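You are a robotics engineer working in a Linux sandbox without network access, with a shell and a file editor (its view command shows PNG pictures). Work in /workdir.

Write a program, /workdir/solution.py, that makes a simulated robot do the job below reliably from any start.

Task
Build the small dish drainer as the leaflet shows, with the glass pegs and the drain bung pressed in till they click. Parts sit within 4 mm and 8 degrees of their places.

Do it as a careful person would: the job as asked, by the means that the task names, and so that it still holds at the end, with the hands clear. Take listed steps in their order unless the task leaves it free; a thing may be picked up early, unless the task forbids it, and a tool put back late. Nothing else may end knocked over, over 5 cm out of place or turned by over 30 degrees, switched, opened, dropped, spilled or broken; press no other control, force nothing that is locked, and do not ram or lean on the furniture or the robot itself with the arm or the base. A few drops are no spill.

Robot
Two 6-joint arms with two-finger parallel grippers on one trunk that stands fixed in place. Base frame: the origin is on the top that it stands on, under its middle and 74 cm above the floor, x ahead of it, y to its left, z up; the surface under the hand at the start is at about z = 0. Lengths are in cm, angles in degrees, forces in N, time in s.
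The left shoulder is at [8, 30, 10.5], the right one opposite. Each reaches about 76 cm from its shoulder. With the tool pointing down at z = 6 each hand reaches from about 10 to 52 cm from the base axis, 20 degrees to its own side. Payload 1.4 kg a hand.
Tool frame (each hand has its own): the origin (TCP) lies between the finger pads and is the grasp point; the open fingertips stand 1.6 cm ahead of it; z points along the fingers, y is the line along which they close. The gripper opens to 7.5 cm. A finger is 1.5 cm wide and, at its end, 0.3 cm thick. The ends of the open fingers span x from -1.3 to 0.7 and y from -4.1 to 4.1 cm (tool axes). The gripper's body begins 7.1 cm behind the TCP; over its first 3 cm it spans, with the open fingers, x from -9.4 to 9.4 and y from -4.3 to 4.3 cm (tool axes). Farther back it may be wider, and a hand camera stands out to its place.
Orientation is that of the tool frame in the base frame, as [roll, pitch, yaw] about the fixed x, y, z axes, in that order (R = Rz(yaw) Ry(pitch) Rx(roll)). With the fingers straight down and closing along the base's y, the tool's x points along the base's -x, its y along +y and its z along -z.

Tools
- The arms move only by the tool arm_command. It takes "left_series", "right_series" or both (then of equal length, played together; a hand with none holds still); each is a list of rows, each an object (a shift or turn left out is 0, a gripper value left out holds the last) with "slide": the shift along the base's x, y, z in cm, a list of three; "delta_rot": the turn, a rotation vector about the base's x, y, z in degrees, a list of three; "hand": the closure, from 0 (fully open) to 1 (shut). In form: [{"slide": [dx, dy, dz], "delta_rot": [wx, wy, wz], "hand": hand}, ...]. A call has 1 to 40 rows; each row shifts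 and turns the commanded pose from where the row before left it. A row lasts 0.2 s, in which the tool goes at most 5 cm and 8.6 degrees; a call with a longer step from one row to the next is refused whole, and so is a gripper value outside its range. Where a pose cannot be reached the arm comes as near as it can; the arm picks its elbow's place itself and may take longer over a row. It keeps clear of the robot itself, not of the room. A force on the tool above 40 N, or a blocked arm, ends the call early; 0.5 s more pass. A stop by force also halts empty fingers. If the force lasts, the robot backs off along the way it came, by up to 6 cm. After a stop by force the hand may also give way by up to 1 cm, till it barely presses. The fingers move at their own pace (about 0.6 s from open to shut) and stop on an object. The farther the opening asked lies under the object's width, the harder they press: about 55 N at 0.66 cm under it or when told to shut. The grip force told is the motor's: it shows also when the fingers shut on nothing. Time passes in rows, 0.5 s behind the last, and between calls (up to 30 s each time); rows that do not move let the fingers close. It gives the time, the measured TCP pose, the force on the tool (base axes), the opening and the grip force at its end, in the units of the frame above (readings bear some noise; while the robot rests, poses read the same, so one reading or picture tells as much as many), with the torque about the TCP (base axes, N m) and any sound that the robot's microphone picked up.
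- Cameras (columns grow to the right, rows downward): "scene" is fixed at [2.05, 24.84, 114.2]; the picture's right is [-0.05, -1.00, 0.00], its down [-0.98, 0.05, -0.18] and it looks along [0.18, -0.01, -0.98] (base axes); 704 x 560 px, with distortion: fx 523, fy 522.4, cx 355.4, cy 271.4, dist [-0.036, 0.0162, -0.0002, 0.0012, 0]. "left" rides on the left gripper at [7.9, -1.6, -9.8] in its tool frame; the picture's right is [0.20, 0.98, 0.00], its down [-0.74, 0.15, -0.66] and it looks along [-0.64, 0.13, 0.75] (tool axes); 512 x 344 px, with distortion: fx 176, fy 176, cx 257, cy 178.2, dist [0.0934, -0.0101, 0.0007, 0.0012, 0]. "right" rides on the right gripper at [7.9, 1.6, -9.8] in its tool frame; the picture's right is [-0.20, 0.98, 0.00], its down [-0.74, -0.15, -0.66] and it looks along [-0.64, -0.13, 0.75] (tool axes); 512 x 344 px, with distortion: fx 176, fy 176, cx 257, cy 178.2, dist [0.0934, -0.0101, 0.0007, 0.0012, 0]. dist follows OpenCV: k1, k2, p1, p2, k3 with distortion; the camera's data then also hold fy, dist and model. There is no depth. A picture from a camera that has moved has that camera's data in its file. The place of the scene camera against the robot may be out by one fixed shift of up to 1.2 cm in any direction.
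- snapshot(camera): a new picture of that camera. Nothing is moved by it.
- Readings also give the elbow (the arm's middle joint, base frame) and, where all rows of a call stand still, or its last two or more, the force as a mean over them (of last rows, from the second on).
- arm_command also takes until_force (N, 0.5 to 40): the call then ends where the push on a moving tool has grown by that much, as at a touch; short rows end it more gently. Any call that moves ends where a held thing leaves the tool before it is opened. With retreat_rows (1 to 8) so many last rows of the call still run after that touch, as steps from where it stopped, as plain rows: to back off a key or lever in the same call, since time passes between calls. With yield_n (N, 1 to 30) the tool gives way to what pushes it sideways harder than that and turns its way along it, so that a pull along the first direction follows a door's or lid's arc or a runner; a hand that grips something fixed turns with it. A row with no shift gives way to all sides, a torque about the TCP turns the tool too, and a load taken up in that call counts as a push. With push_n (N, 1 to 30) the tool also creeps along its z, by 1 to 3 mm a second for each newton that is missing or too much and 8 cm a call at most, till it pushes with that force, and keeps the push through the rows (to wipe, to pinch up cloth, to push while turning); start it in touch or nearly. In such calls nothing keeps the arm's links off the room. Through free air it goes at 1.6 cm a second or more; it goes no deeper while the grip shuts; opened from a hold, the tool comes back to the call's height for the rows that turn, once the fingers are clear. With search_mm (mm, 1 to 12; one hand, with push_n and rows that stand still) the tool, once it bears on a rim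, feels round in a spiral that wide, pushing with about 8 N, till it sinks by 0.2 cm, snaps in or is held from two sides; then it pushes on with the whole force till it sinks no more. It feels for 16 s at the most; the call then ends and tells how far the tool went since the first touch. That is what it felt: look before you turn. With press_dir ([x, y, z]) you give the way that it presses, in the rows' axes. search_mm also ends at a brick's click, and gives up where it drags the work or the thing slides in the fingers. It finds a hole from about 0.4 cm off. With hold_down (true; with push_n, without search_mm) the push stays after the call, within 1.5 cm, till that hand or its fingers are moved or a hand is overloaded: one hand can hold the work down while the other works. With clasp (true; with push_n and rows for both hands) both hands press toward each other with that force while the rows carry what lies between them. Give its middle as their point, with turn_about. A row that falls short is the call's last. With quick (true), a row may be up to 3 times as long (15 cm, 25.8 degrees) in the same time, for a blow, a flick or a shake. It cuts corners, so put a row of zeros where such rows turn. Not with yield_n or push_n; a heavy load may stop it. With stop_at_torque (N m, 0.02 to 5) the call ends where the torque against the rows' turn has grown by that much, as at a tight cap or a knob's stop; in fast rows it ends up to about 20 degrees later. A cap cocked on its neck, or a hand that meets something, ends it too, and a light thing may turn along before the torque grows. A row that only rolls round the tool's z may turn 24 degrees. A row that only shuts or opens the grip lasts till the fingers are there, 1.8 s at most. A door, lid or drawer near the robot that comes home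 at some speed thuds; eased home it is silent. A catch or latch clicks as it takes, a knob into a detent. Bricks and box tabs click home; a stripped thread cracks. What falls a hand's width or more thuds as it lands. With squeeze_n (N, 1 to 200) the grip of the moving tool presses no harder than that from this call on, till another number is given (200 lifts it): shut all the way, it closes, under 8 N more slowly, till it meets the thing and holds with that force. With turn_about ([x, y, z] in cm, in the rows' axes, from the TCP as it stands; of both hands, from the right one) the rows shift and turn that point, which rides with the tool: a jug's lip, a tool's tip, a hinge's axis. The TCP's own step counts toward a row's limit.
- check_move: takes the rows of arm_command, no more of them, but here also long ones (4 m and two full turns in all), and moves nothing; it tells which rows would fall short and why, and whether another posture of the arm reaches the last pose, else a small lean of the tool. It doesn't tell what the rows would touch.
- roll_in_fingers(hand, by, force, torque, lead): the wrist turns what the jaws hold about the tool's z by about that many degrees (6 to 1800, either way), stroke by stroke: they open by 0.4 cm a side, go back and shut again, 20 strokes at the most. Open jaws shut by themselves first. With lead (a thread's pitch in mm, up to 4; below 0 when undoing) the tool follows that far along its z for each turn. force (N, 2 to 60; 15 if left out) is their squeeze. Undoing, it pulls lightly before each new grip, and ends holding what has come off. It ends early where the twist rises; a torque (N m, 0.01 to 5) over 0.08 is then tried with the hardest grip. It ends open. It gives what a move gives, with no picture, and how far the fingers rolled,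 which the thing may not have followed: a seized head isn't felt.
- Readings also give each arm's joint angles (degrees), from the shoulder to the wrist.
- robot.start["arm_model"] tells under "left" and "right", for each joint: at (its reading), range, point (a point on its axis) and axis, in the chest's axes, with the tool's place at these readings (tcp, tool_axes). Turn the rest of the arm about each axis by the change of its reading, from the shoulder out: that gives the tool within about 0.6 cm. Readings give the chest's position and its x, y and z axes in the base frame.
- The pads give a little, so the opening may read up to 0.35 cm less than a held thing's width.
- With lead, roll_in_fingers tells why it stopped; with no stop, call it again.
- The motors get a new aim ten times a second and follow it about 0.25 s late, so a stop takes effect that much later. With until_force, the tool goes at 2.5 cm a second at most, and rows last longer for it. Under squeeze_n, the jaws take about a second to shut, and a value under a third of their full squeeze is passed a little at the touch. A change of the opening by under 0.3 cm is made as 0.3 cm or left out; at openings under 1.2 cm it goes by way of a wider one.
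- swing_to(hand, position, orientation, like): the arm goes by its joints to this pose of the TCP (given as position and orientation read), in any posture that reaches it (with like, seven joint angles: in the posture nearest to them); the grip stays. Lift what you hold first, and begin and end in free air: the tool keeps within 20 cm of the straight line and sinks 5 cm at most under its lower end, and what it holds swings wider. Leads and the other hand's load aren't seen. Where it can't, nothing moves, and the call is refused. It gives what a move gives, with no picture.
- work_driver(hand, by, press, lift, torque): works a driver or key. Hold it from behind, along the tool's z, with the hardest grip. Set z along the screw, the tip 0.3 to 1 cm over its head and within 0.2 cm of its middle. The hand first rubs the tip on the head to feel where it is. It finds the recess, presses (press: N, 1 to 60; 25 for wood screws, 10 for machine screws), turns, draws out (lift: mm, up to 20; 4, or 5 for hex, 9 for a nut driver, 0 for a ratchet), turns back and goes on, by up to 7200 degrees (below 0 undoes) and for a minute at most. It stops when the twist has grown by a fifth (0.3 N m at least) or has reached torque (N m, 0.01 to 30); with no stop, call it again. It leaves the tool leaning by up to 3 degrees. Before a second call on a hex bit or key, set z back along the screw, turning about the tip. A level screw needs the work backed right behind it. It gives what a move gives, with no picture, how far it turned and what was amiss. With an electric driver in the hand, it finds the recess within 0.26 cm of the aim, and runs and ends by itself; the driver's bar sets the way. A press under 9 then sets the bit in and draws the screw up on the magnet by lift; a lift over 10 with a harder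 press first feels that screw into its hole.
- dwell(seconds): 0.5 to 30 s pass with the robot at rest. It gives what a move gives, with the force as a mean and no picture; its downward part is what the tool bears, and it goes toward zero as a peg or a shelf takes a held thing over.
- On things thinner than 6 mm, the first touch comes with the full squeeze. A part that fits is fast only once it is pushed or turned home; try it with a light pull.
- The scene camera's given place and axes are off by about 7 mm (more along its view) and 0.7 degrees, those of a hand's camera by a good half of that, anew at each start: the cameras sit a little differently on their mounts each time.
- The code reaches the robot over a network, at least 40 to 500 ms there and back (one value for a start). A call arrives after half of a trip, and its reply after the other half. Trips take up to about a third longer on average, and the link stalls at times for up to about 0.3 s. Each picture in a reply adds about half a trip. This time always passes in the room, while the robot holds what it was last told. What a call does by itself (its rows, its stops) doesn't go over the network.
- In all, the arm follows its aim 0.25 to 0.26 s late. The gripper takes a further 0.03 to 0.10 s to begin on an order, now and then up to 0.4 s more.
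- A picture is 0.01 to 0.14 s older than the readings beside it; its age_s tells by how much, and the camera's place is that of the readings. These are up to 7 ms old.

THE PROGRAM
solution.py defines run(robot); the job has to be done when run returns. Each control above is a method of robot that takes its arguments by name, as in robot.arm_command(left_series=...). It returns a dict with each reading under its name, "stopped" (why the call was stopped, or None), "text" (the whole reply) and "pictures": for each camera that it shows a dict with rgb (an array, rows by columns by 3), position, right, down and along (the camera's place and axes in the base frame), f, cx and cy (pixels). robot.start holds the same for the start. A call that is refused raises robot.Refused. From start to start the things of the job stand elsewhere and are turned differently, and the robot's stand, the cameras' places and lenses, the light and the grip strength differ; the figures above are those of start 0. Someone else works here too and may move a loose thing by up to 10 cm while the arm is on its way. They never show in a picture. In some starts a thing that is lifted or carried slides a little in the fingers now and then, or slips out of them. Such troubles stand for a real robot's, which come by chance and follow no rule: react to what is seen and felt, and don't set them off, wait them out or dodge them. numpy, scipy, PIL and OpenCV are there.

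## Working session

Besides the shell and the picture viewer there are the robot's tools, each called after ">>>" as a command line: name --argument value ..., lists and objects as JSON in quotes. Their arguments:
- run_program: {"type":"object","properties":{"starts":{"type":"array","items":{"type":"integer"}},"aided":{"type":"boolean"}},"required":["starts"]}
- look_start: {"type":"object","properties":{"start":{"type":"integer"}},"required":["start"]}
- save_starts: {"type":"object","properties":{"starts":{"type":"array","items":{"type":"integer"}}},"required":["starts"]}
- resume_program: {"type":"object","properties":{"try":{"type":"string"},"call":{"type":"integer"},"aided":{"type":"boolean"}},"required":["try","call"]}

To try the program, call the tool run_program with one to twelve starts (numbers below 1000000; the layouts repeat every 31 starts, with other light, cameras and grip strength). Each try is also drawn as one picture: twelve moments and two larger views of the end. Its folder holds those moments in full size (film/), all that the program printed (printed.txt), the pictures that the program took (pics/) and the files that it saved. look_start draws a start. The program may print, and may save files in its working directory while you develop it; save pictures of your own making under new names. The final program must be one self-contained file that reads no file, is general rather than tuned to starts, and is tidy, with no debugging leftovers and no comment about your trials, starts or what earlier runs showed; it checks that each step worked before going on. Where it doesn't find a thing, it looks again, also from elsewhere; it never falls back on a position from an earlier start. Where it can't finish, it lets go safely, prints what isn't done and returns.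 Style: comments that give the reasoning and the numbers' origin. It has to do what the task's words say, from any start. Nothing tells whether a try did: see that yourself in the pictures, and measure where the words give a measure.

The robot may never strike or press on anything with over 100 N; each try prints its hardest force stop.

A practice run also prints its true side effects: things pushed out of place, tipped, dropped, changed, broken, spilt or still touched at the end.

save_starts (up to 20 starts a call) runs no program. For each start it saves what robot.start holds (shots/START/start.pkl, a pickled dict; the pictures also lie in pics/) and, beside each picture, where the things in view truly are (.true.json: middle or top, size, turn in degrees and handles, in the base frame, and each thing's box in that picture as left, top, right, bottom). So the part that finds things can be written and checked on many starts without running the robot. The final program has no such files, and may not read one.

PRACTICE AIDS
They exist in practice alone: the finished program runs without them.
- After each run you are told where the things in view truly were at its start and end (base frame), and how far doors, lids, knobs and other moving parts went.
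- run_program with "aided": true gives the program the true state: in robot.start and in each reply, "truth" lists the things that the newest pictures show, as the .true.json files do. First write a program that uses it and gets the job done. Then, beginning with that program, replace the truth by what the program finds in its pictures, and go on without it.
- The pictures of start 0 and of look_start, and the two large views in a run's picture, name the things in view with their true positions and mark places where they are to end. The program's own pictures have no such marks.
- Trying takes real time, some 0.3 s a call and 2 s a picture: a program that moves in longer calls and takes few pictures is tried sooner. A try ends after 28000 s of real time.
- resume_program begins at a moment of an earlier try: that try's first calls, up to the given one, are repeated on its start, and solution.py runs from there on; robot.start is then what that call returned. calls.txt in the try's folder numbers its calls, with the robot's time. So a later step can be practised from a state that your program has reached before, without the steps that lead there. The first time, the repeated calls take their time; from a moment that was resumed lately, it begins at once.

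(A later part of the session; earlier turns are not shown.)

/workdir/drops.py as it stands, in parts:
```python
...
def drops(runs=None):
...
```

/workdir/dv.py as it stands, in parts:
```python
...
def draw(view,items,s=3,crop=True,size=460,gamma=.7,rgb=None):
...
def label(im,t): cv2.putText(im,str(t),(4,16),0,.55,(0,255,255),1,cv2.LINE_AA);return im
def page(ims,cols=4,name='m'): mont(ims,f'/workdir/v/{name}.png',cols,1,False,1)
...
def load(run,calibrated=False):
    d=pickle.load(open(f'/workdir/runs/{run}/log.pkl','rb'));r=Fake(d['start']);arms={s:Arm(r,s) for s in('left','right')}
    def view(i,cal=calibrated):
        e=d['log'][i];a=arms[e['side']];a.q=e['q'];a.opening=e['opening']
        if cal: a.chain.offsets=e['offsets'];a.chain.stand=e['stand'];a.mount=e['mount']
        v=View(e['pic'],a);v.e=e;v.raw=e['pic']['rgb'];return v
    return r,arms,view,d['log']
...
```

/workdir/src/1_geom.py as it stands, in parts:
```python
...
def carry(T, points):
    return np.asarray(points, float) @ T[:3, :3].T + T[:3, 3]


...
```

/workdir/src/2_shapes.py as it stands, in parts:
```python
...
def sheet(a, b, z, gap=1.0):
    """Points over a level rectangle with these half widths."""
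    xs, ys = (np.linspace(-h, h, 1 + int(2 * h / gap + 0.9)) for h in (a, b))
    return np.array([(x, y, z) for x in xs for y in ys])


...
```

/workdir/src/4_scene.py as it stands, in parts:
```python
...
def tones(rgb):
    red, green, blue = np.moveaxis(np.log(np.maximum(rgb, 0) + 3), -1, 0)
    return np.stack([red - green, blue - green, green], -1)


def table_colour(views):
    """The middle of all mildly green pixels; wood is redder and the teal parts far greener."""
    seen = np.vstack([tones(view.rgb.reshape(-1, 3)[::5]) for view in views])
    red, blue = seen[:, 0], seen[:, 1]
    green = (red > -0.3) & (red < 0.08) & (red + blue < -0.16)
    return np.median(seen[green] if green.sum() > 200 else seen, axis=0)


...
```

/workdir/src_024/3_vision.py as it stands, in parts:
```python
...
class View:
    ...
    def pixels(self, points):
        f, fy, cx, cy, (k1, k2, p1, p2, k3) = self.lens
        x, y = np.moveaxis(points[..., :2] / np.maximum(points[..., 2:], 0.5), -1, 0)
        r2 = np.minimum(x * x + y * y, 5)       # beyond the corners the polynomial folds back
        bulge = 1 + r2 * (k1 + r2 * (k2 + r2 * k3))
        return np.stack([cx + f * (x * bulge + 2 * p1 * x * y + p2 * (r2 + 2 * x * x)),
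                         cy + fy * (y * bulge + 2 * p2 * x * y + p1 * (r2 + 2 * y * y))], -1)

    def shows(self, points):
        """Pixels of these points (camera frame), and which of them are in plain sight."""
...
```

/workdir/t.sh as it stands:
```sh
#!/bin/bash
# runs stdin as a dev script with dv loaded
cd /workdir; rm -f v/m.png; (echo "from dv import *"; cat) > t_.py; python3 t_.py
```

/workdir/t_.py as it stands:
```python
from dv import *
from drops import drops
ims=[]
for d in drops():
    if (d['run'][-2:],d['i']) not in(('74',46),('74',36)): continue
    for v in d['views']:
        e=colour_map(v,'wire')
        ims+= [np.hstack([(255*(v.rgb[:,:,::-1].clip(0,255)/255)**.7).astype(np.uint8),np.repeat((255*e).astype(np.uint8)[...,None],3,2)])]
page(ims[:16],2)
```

View /workdir/v/m.png

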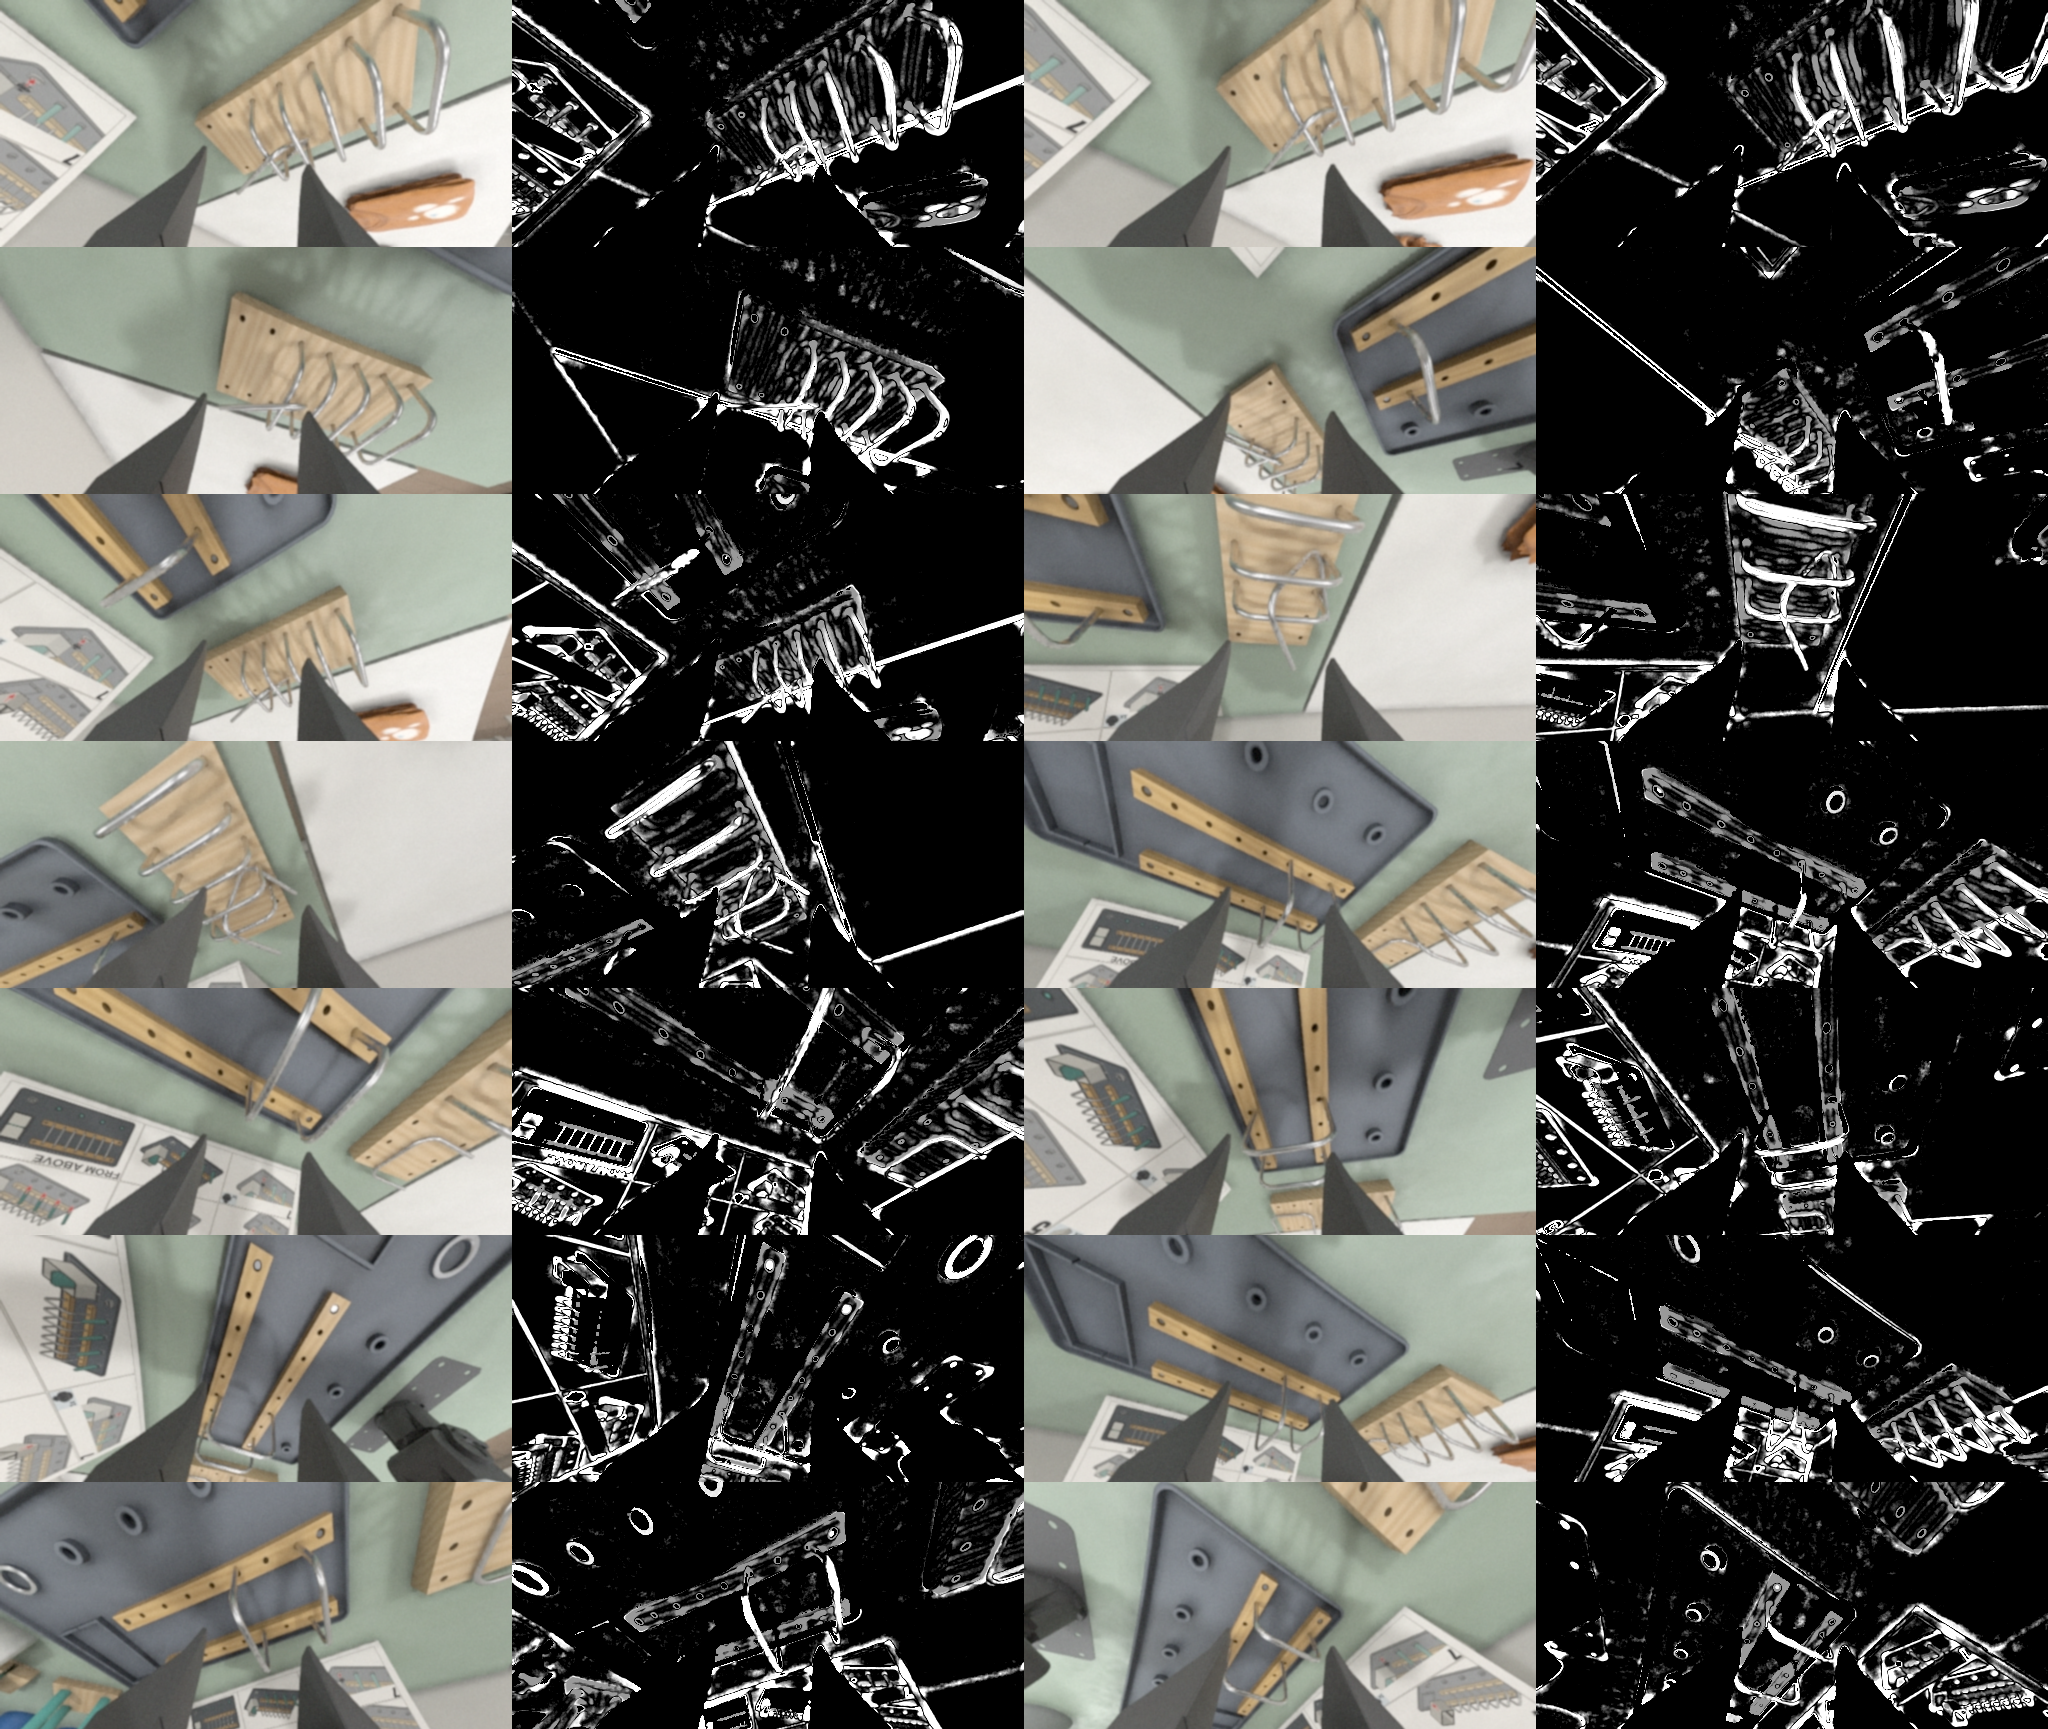

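```bash
cd /workdir; python3 tfall.py divider,peg,bung,cup,rail | cut -c1-175
```

```text
62 124 divider best 0 ok [] [ 30.2 -13.9   2.6] tilt 91 ([28.1, -14.5, 2.4], 90) 54/80/0.1 53/64/-0.3 51/72/-0.2 50/66/-0.8 49/53/0.6 49/56/-0.5
62 134 peg best 1 ok [0, 1] [21.4 39.2  6.3] tilt 0 ([20.0, 38.4, 6.2], 0) 70/76/-0.2 68/89/0.2 54/62/2.0 47/54/3.0 46/33/3.0 42/41/3.0
62 144 peg best 0 ok [] [36.   6.6  5.6] tilt 1 ([34.1, 5.8, 5.6], 1) 59/97/-1.0 59/88/-1.0 53/31/-0.7 53/52/-0.6 53/38/-0.5 52/52/-0.3
62 154 bung best 0 ok [] [19.7 -2.1  1.2] tilt 10 None 75/95/-0.3 75/63/-0.6 74/58/-0.3 73/59/-0.5 73/57/-1.0 73/89/-0.5
63 56 divider best 0 ok [0, 1, 2, 3, 4] [27.7  5.3  0.1] tilt 91 ([28.0, 5.0, 0.2], 90) 68/96/-0.2 63/85/-0.2 52/35/-1.0 52/54/-0.8 52/46/-1.0 49/26/-0.3
63 66 peg best 1 ok [0, 1, 2, 3, 4, 5, 6] [22.7 39.1  3.3] tilt 88 ([23.3, 38.8, 3.2], 87) 69/86/-0.4 68/97/-0.2 57/84/0.3 54/56/-1.0 54/86/-0.4 54/57/-0.0
63 76 peg best 4 ok [3, 4] [33.3  0.5  5.5] tilt 1 ([33.6, 0.3, 5.6], 1) 72/52/-0.8 70/54/-0.7 67/29/-0.5 58/87/-1.0 56/97/-1.0 55/21/-1.0
63 86 bung best 2 ok [] [23.3 13.6  1.9] tilt 136 None 64/43/-1.0 64/55/-0.6 64/62/-0.2 63/51/-1.0 61/45/-1.0 61/45/-1.0
63 96 cup best 0 ok [0, 1, 3, 5] [16.4 -5.5  2.8] tilt 90 ([16.8, -5.6, 2.8], 90) 50/85/-0.2 48/35/-0.8 46/29/-1.0 45/35/-1.0 45/28/0.5 44/86/-0.2
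64 22 rail best 4 ok [0, 2, 3, 4, 6, 7] [41.4 19.8  0.8] tilt 177 ([42.0, 19.1, 0.9], 0) 74/62/0.2 74/62/0.2 73/57/-0.1 72/58/0.1 70/97/-0.1 69/80/-0.5
64 52 divider best 1 ok [0, 1, 2, 3, 4, 5, 7] [29.4 24.6  3.9] tilt 99 ([30.2, 24.0, 3.8], 98) 68/91/-0.0 66/98/-0.1 57/34/-0.0 57/98/-0.0 54/53/-0.5 53/67/-0.0
64 62 peg best 1 ok [0, 1] [30.8  0.1  5.6] tilt 1 ([31.1, -0.3, 5.6], 0) 60/89/-1.0 59/97/-1.0 57/35/-1.0 55/32/-1.0 53/44/0.1 53/40/-0.3
64 72 peg best 1 ok [0] [31.2 -0.4  5.5] tilt 1 ([31.4, 4.9, 5.6], 0) 62/81/-0.4 59/95/-1.0 58/55/2.1 57/42/-0.3 57/48/-0.1 57/47/1.6
64 82 bung best 1 ok [] [ 9.5 -6.5  0.9] tilt 10 None 73/56/-0.6 72/85/-0.6 72/74/-0.7 71/61/-0.6 71/81/-0.7 69/60/-1.0
68 24 rail best 5 ok [2, 3, 4, 5, 6] [45.3 15.1  1. ] tilt 3 ([45.1, 15.3, 0.9], 0) 75/56/-0.0 75/56/0.1 75/59/-0.7 73/62/-0.0 73/61/-0.8 72/98/-0.0
68 54 divider best 0 ok [0, 1, 2, 3, 6, 7] [ 22.3 -12.8   2.5] tilt 93 ([22.3, -12.4, 2.6], 93) 58/87/-1.0 53/82/-1.0 50/83/-1.0 48/87/-1.0 48/28/-1.0 47/42/-1.0
68 64 peg best 1 ok [0, 1, 2, 3, 4, 5, 6] [18.5 34.5  2.3] tilt 79 ([18.5, 34.5, 2.3], 79) 70/83/-0.4 69/96/-0.5 56/76/-0.5 55/62/0.2 53/77/-1.0 51/65/0.3
68 74 peg best 0 ok [0, 1, 5] [32.4 -1.2  5.5] tilt 0 ([32.2, -0.9, 5.6], 1) 59/97/-1.0 57/89/-1.0 54/47/0.1 52/46/-0.1 51/42/-0.8 51/90/-1.0
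68 84 bung best 2 ok [] [15.7 -5.1  0.8] tilt 2 None 65/67/-0.6 65/55/-1.0 64/96/-0.5 64/64/-0.8 63/71/-0.8 63/69/-0.6
68 94 cup best 4 ok [2, 4, 5, 6, 7] [24.4  2.4  2.8] tilt 91 ([24.4, 2.7, 2.8], 90) 47/25/-1.0 47/30/-1.0 47/78/-1.0 46/26/-1.0 45/94/-1.0 45/34/-1.0
69 57 divider best 2 ok [0, 1, 2, 3, 5, 6, 7] [22.9  9.5  1.2] tilt 88 ([23.3, 9.8, 1.3], 88) 57/89/-0.2 55/54/-0.8 54/96/-0.2 49/53/-0.6 49/42/-1.0 47/84/-0.0
69 67 peg best 0 ok [0, 1] [32.2  1.6  5.5] tilt 1 ([32.5, 2.0, 5.6], 1) 61/95/-1.0 58/88/-1.0 57/51/-0.9 55/33/-1.0 52/57/-0.3 49/38/-0.9
69 77 peg best 1 ok [0, 1, 3, 5] [17.4 32.3  6.4] tilt 0 ([17.8, 32.5, 6.2], 0) 71/82/0.1 70/89/0.3 55/20/-1.0 54/90/0.4 54/59/-0.4 54/74/1.1
69 87 bung best 5 ok [0, 1, 2, 3, 4, 5, 6] [7.3 2.1 0.7] tilt 29 ([7.6, 2.2, 1.2], 119) 72/63/-0.8 72/61/-1.0 70/58/-1.0 70/49/-0.5 69/60/-0.8 68/79/-1.0
69 97 cup best 0 ok [0, 1, 3, 4, 5, 6] [20.7  4.2  4.4] tilt 176 ([21.1, 4.5, 4.5], 5) 44/95/-0.1 44/49/-0.2 43/37/-0.2 42/38/-1.0 41/45/-0.1 41/88/-0.1
70 57 divider best 6 ok [1, 3, 6] [ 27.1 -15.5   2.7] tilt 90 ([27.8, -15.2, 2.4], 90) 46/37/-1.0 45/44/-1.0 44/40/-1.0 43/41/-0.6 43/44/-0.7 41/42/-0.3
70 67 peg best 0 ok [0, 1, 2, 4, 5, 7] [16.3 27.3  2.7] tilt 80 ([16.7, 27.5, 2.3], 80) 65/97/0.2 65/79/0.2 51/60/0.4 48/58/-0.1 48/63/-0.5 48/66/-1.0
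70 77 peg best 0 ok [0, 1, 2] [33.  -0.8  5.5] tilt 1 ([33.3, -0.3, 5.6], 0) 57/96/-1.0 56/88/-1.0 52/96/-1.0 50/49/-1.0 49/35/-0.7 48/61/0.7
70 87 bung best 0 ok [0, 1, 2, 3, 4, 5, 6] [18.9 -8.2  1. ] tilt 2 ([19.3, -8.0, 1.3], 0) 76/97/-0.3 75/56/-0.8 74/57/-0.7 72/77/-0.7 72/53/-1.0 71/56/-0.6
71 24 rail best 7 ok [0, 1, 2, 4, 5, 7] [27.7 34.   2.5] tilt 173 ([28.0, 35.6, 1.7], 0) 71/54/-1.0 70/54/-0.4 70/63/-1.0 68/52/-1.0 68/56/-0.6 68/53/0.9
71 54 divider best 1 ok [0, 1, 3, 4] [42.9 -8.9  0.3] tilt 90 ([43.2, -8.3, 0.2], 90) 67/66/-0.7 65/94/-0.1 59/48/0.4 58/44/-1.0 58/77/-0.5 57/38/-0.7
71 64 peg best 1 ok [0, 1, 2, 3] [20.3 38.6  6.3] tilt 0 ([20.5, 38.9, 6.2], 0) 74/80/-0.2 70/89/0.2 57/78/0.1 53/67/1.5 45/49/3.0 44/31/3.0
71 74 peg best 0 ok [0, 2, 4, 5] [23.2 24.6  2.6] tilt 80 ([23.3, 24.9, 2.4], 78) 71/97/0.1 70/75/-0.0 69/76/-0.3 67/88/0.2 58/91/0.2 56/97/-0.1
71 84 bung best 5 ok [] [15.9 -5.7  1.1] tilt 23 None 78/67/-0.4 76/52/-0.7 74/54/-0.6 74/68/-0.4 74/66/-0.4 74/91/-0.7
74 56 divider best 1 ok [0, 1, 2, 3, 7] [ 31.2 -11.9   1. ] tilt 84 ([30.6, -11.9, 1.1], 84) 48/52/-0.3 48/96/-0.2 47/26/-0.7 46/45/0.5 45/31/-1.0 45/40/-1.0
74 66 peg best 4 ok [3, 4] [29.   1.7  1.4] tilt 99 ([28.4, 1.4, 1.4], 99) 71/53/-0.9 69/52/-0.3 69/54/-0.6 67/81/-0.3 67/97/-0.5 65/24/-0.1
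74 76 peg best 4 ok [] [29.   1.5  1.4] tilt 98 ([35.0, -8.7, 5.6], 0) 73/52/-0.9 72/52/-0.4 71/49/-0.4 70/47/-0.3 66/98/-0.4 65/81/-0.5
74 90 bung best 0 ok [] [19.6 27.4  1.7] tilt 32 None 61/66/-0.9 60/62/-1.0 59/37/-1.0 59/43/-1.0 59/46/-1.0 59/53/-1.0
74 100 cup best 0 ok [0, 3, 5] [30.4 12.1  5.7] tilt 174 ([29.8, 11.7, 5.7], 7) 47/96/-0.9 44/42/-1.0 42/24/-1.0 41/36/-1.0 41/32/-1.0 41/85/-0.9
```

View /workdir/v/m.png

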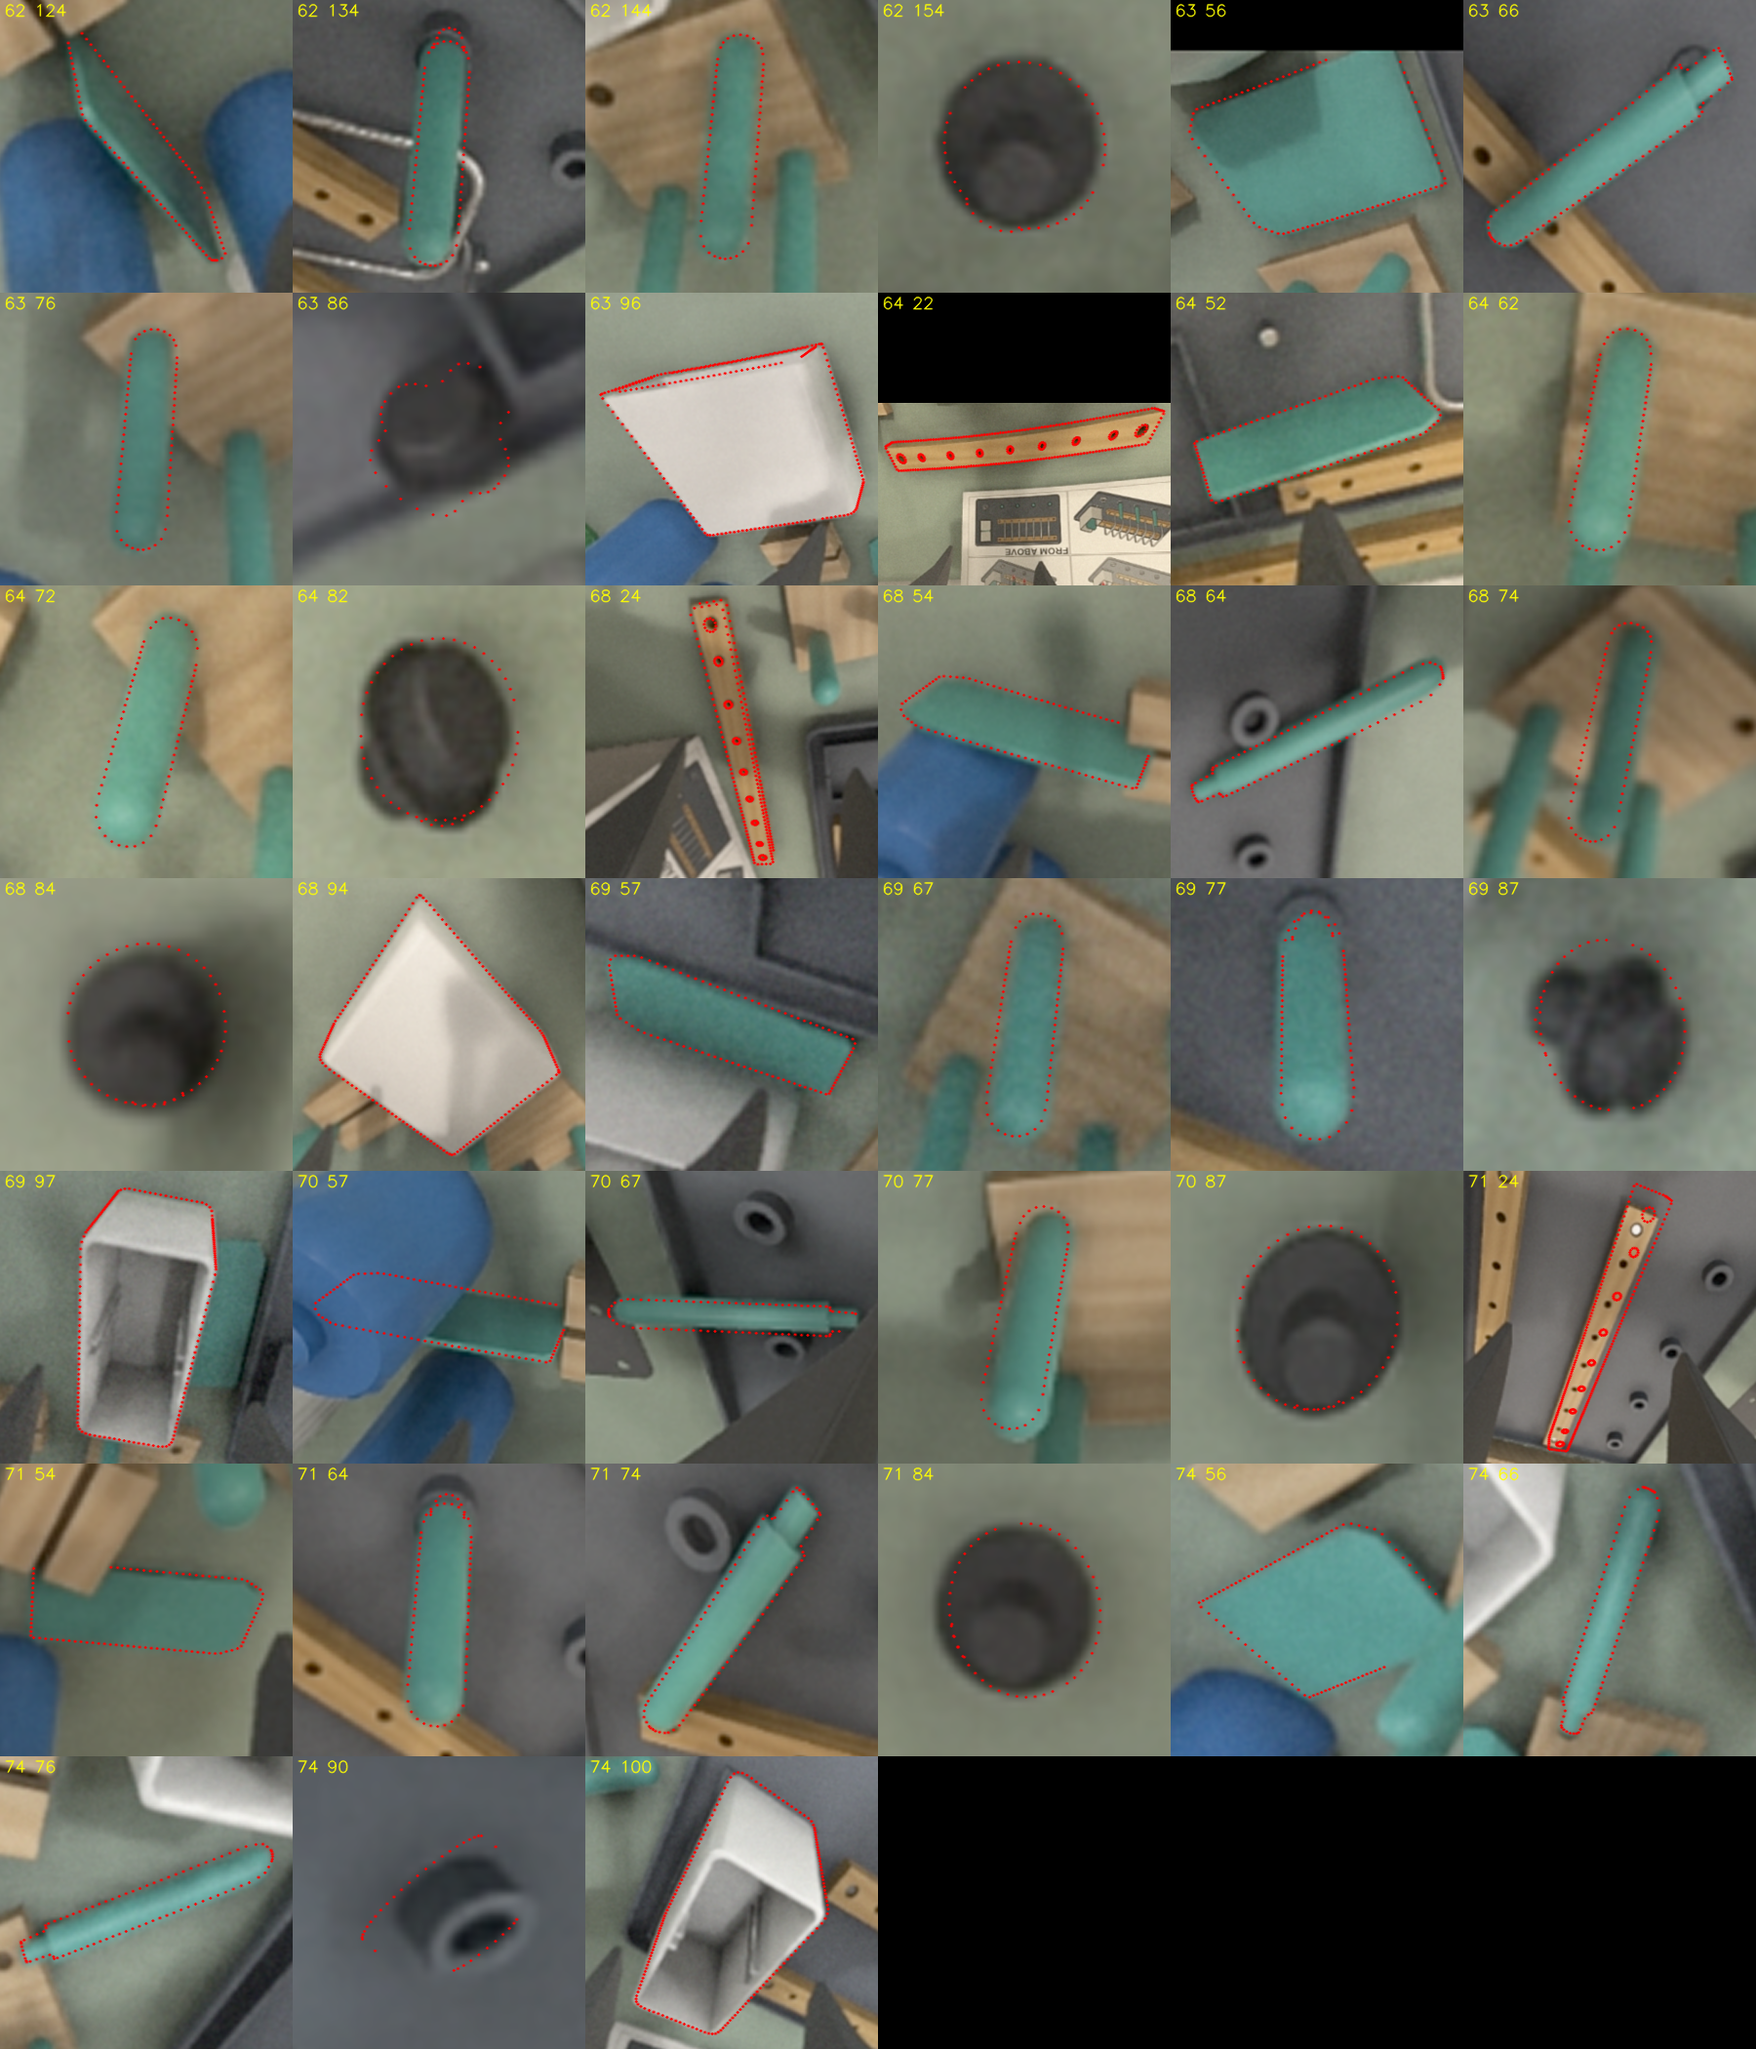

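```bash
cd /workdir; ./t.sh <<E
from drops import drops
ims=[]
P={('69',87):(7.3,2.1,1.2),('64',82):(9.5,-6.5,1.2),('63',86):(23.3,13.6,1.9)}
for d in drops():
    k=(d['run'][-2:],d['i'])
    if k in P:
        for v in d['views']:
            c=carry(inv(v.camera),P[k]);ims.append(label(draw(v,[],1,(*v.pixels(c),900/c[2]),280,.5,v.raw),k[0]))
page(ims,7)
E
```

```text
(no output)
```

View /workdir/v/m.png

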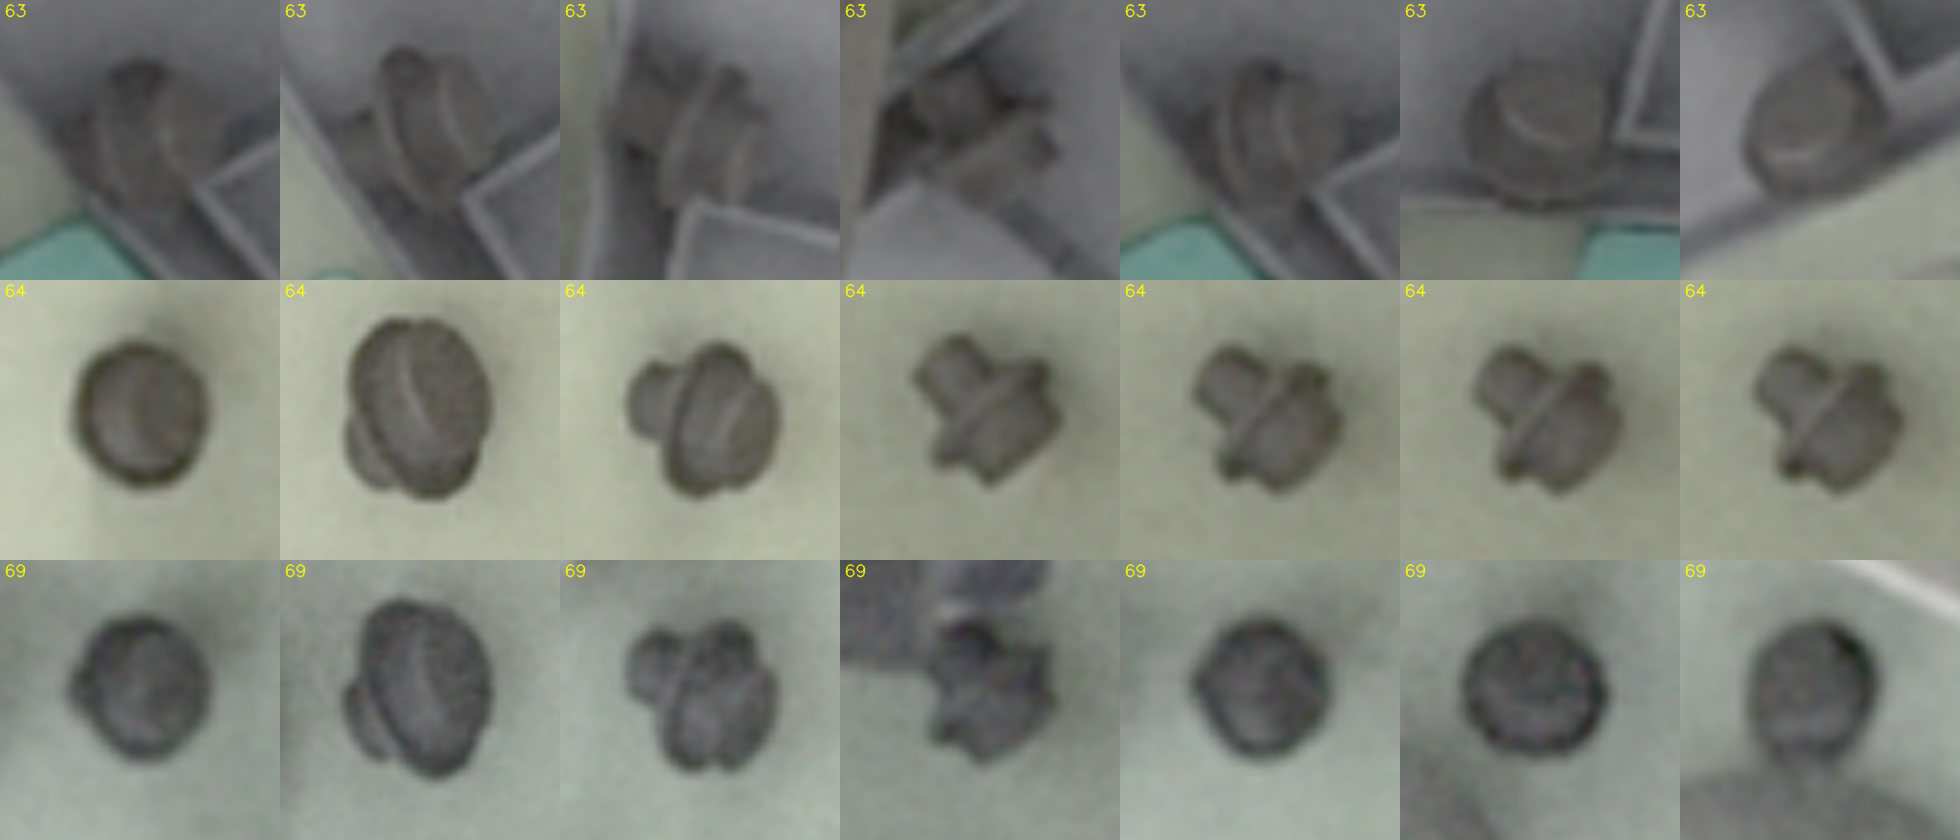

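```bash
cd /workdir; ./t.sh <<E
import os
for run in sorted(os.listdir('runs')):
    if not run.startswith(('023','024')): continue
    r,arms,view,L=load(run,True)
    ids=[i for i,e in enumerate(L) if e['tag']=='near bung'][:1]
    for i in ids:
        v=view(i);tb=table_colour([view(k) for k in range(len(L)) if L[k]['side']==L[i]['side']][:11]);F=v.e['fits'][0]
        def tone(v,T,pts):
            at,s=v.shows(carry(T,pts));return np.median(tones(cv2.remap(v.rgb,at[s][None].astype(np.float32),None,1)[0]),0)-tb
        j=[k for k,e in enumerate(L) if e['tag'] in('over bung','align bung') and e['side']==L[i]['side']][:1]
        tr=tone(view(j[0]),L[j[0]]['fits'][0]['pose'],sheet(3,3,.8)+(12,-4,0)) if j else None
        print(run,tone(v,F['pose'],sheet(.9,.9,1.25,.2)),tr)
E
```

```text
023_start33 [ 0.08  0.15 -1.28] [ 0.05  0.2  -0.85]
023_start34 [ 0.08  0.15 -1.05] [ 0.06  0.19 -0.49]
023_start37 [ 0.08  0.16 -1.1 ] [ 0.05  0.2  -0.59]
023_start38 [-0.02  0.01  0.13] [ 0.04  0.2  -0.64]
023_start41 [ 0.09  0.15 -1.35] [ 0.05  0.2  -0.71]
023_start44 [ 0.09  0.12 -1.41] [ 0.04  0.2  -0.72]
023_start47 [ 0.1   0.14 -1.1 ] [ 0.07  0.17 -0.71]
023_start51 [ 0.09  0.14 -1.27] [ 0.06  0.19 -1.09]
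023_start52 [ 0.07  0.13 -1.34] [ 0.04  0.21 -0.59]
023_start53 [ 0.08  0.14 -1.39] [ 0.03  0.19 -0.8 ]
023_start57 [ 0.08  0.13 -1.2 ] [ 0.07  0.17 -0.43]
023_start61 [ 0.08  0.14 -1.34] [ 0.05  0.19 -0.66]
024_start62 [ 0.08  0.15 -1.29] None
024_start63 [ 0.09  0.15 -1.44] None
024_start64 [ 0.07  0.15 -1.2 ] None
024_start68 [ 0.09  0.13 -1.59] None
024_start69 [ 0.07  0.16 -1.29] None
024_start70 [ 0.08  0.14 -1.37] None
024_start71 [ 0.06  0.18 -1.25] None
024_start74 [ 0.06  0.13 -1.58] None
```

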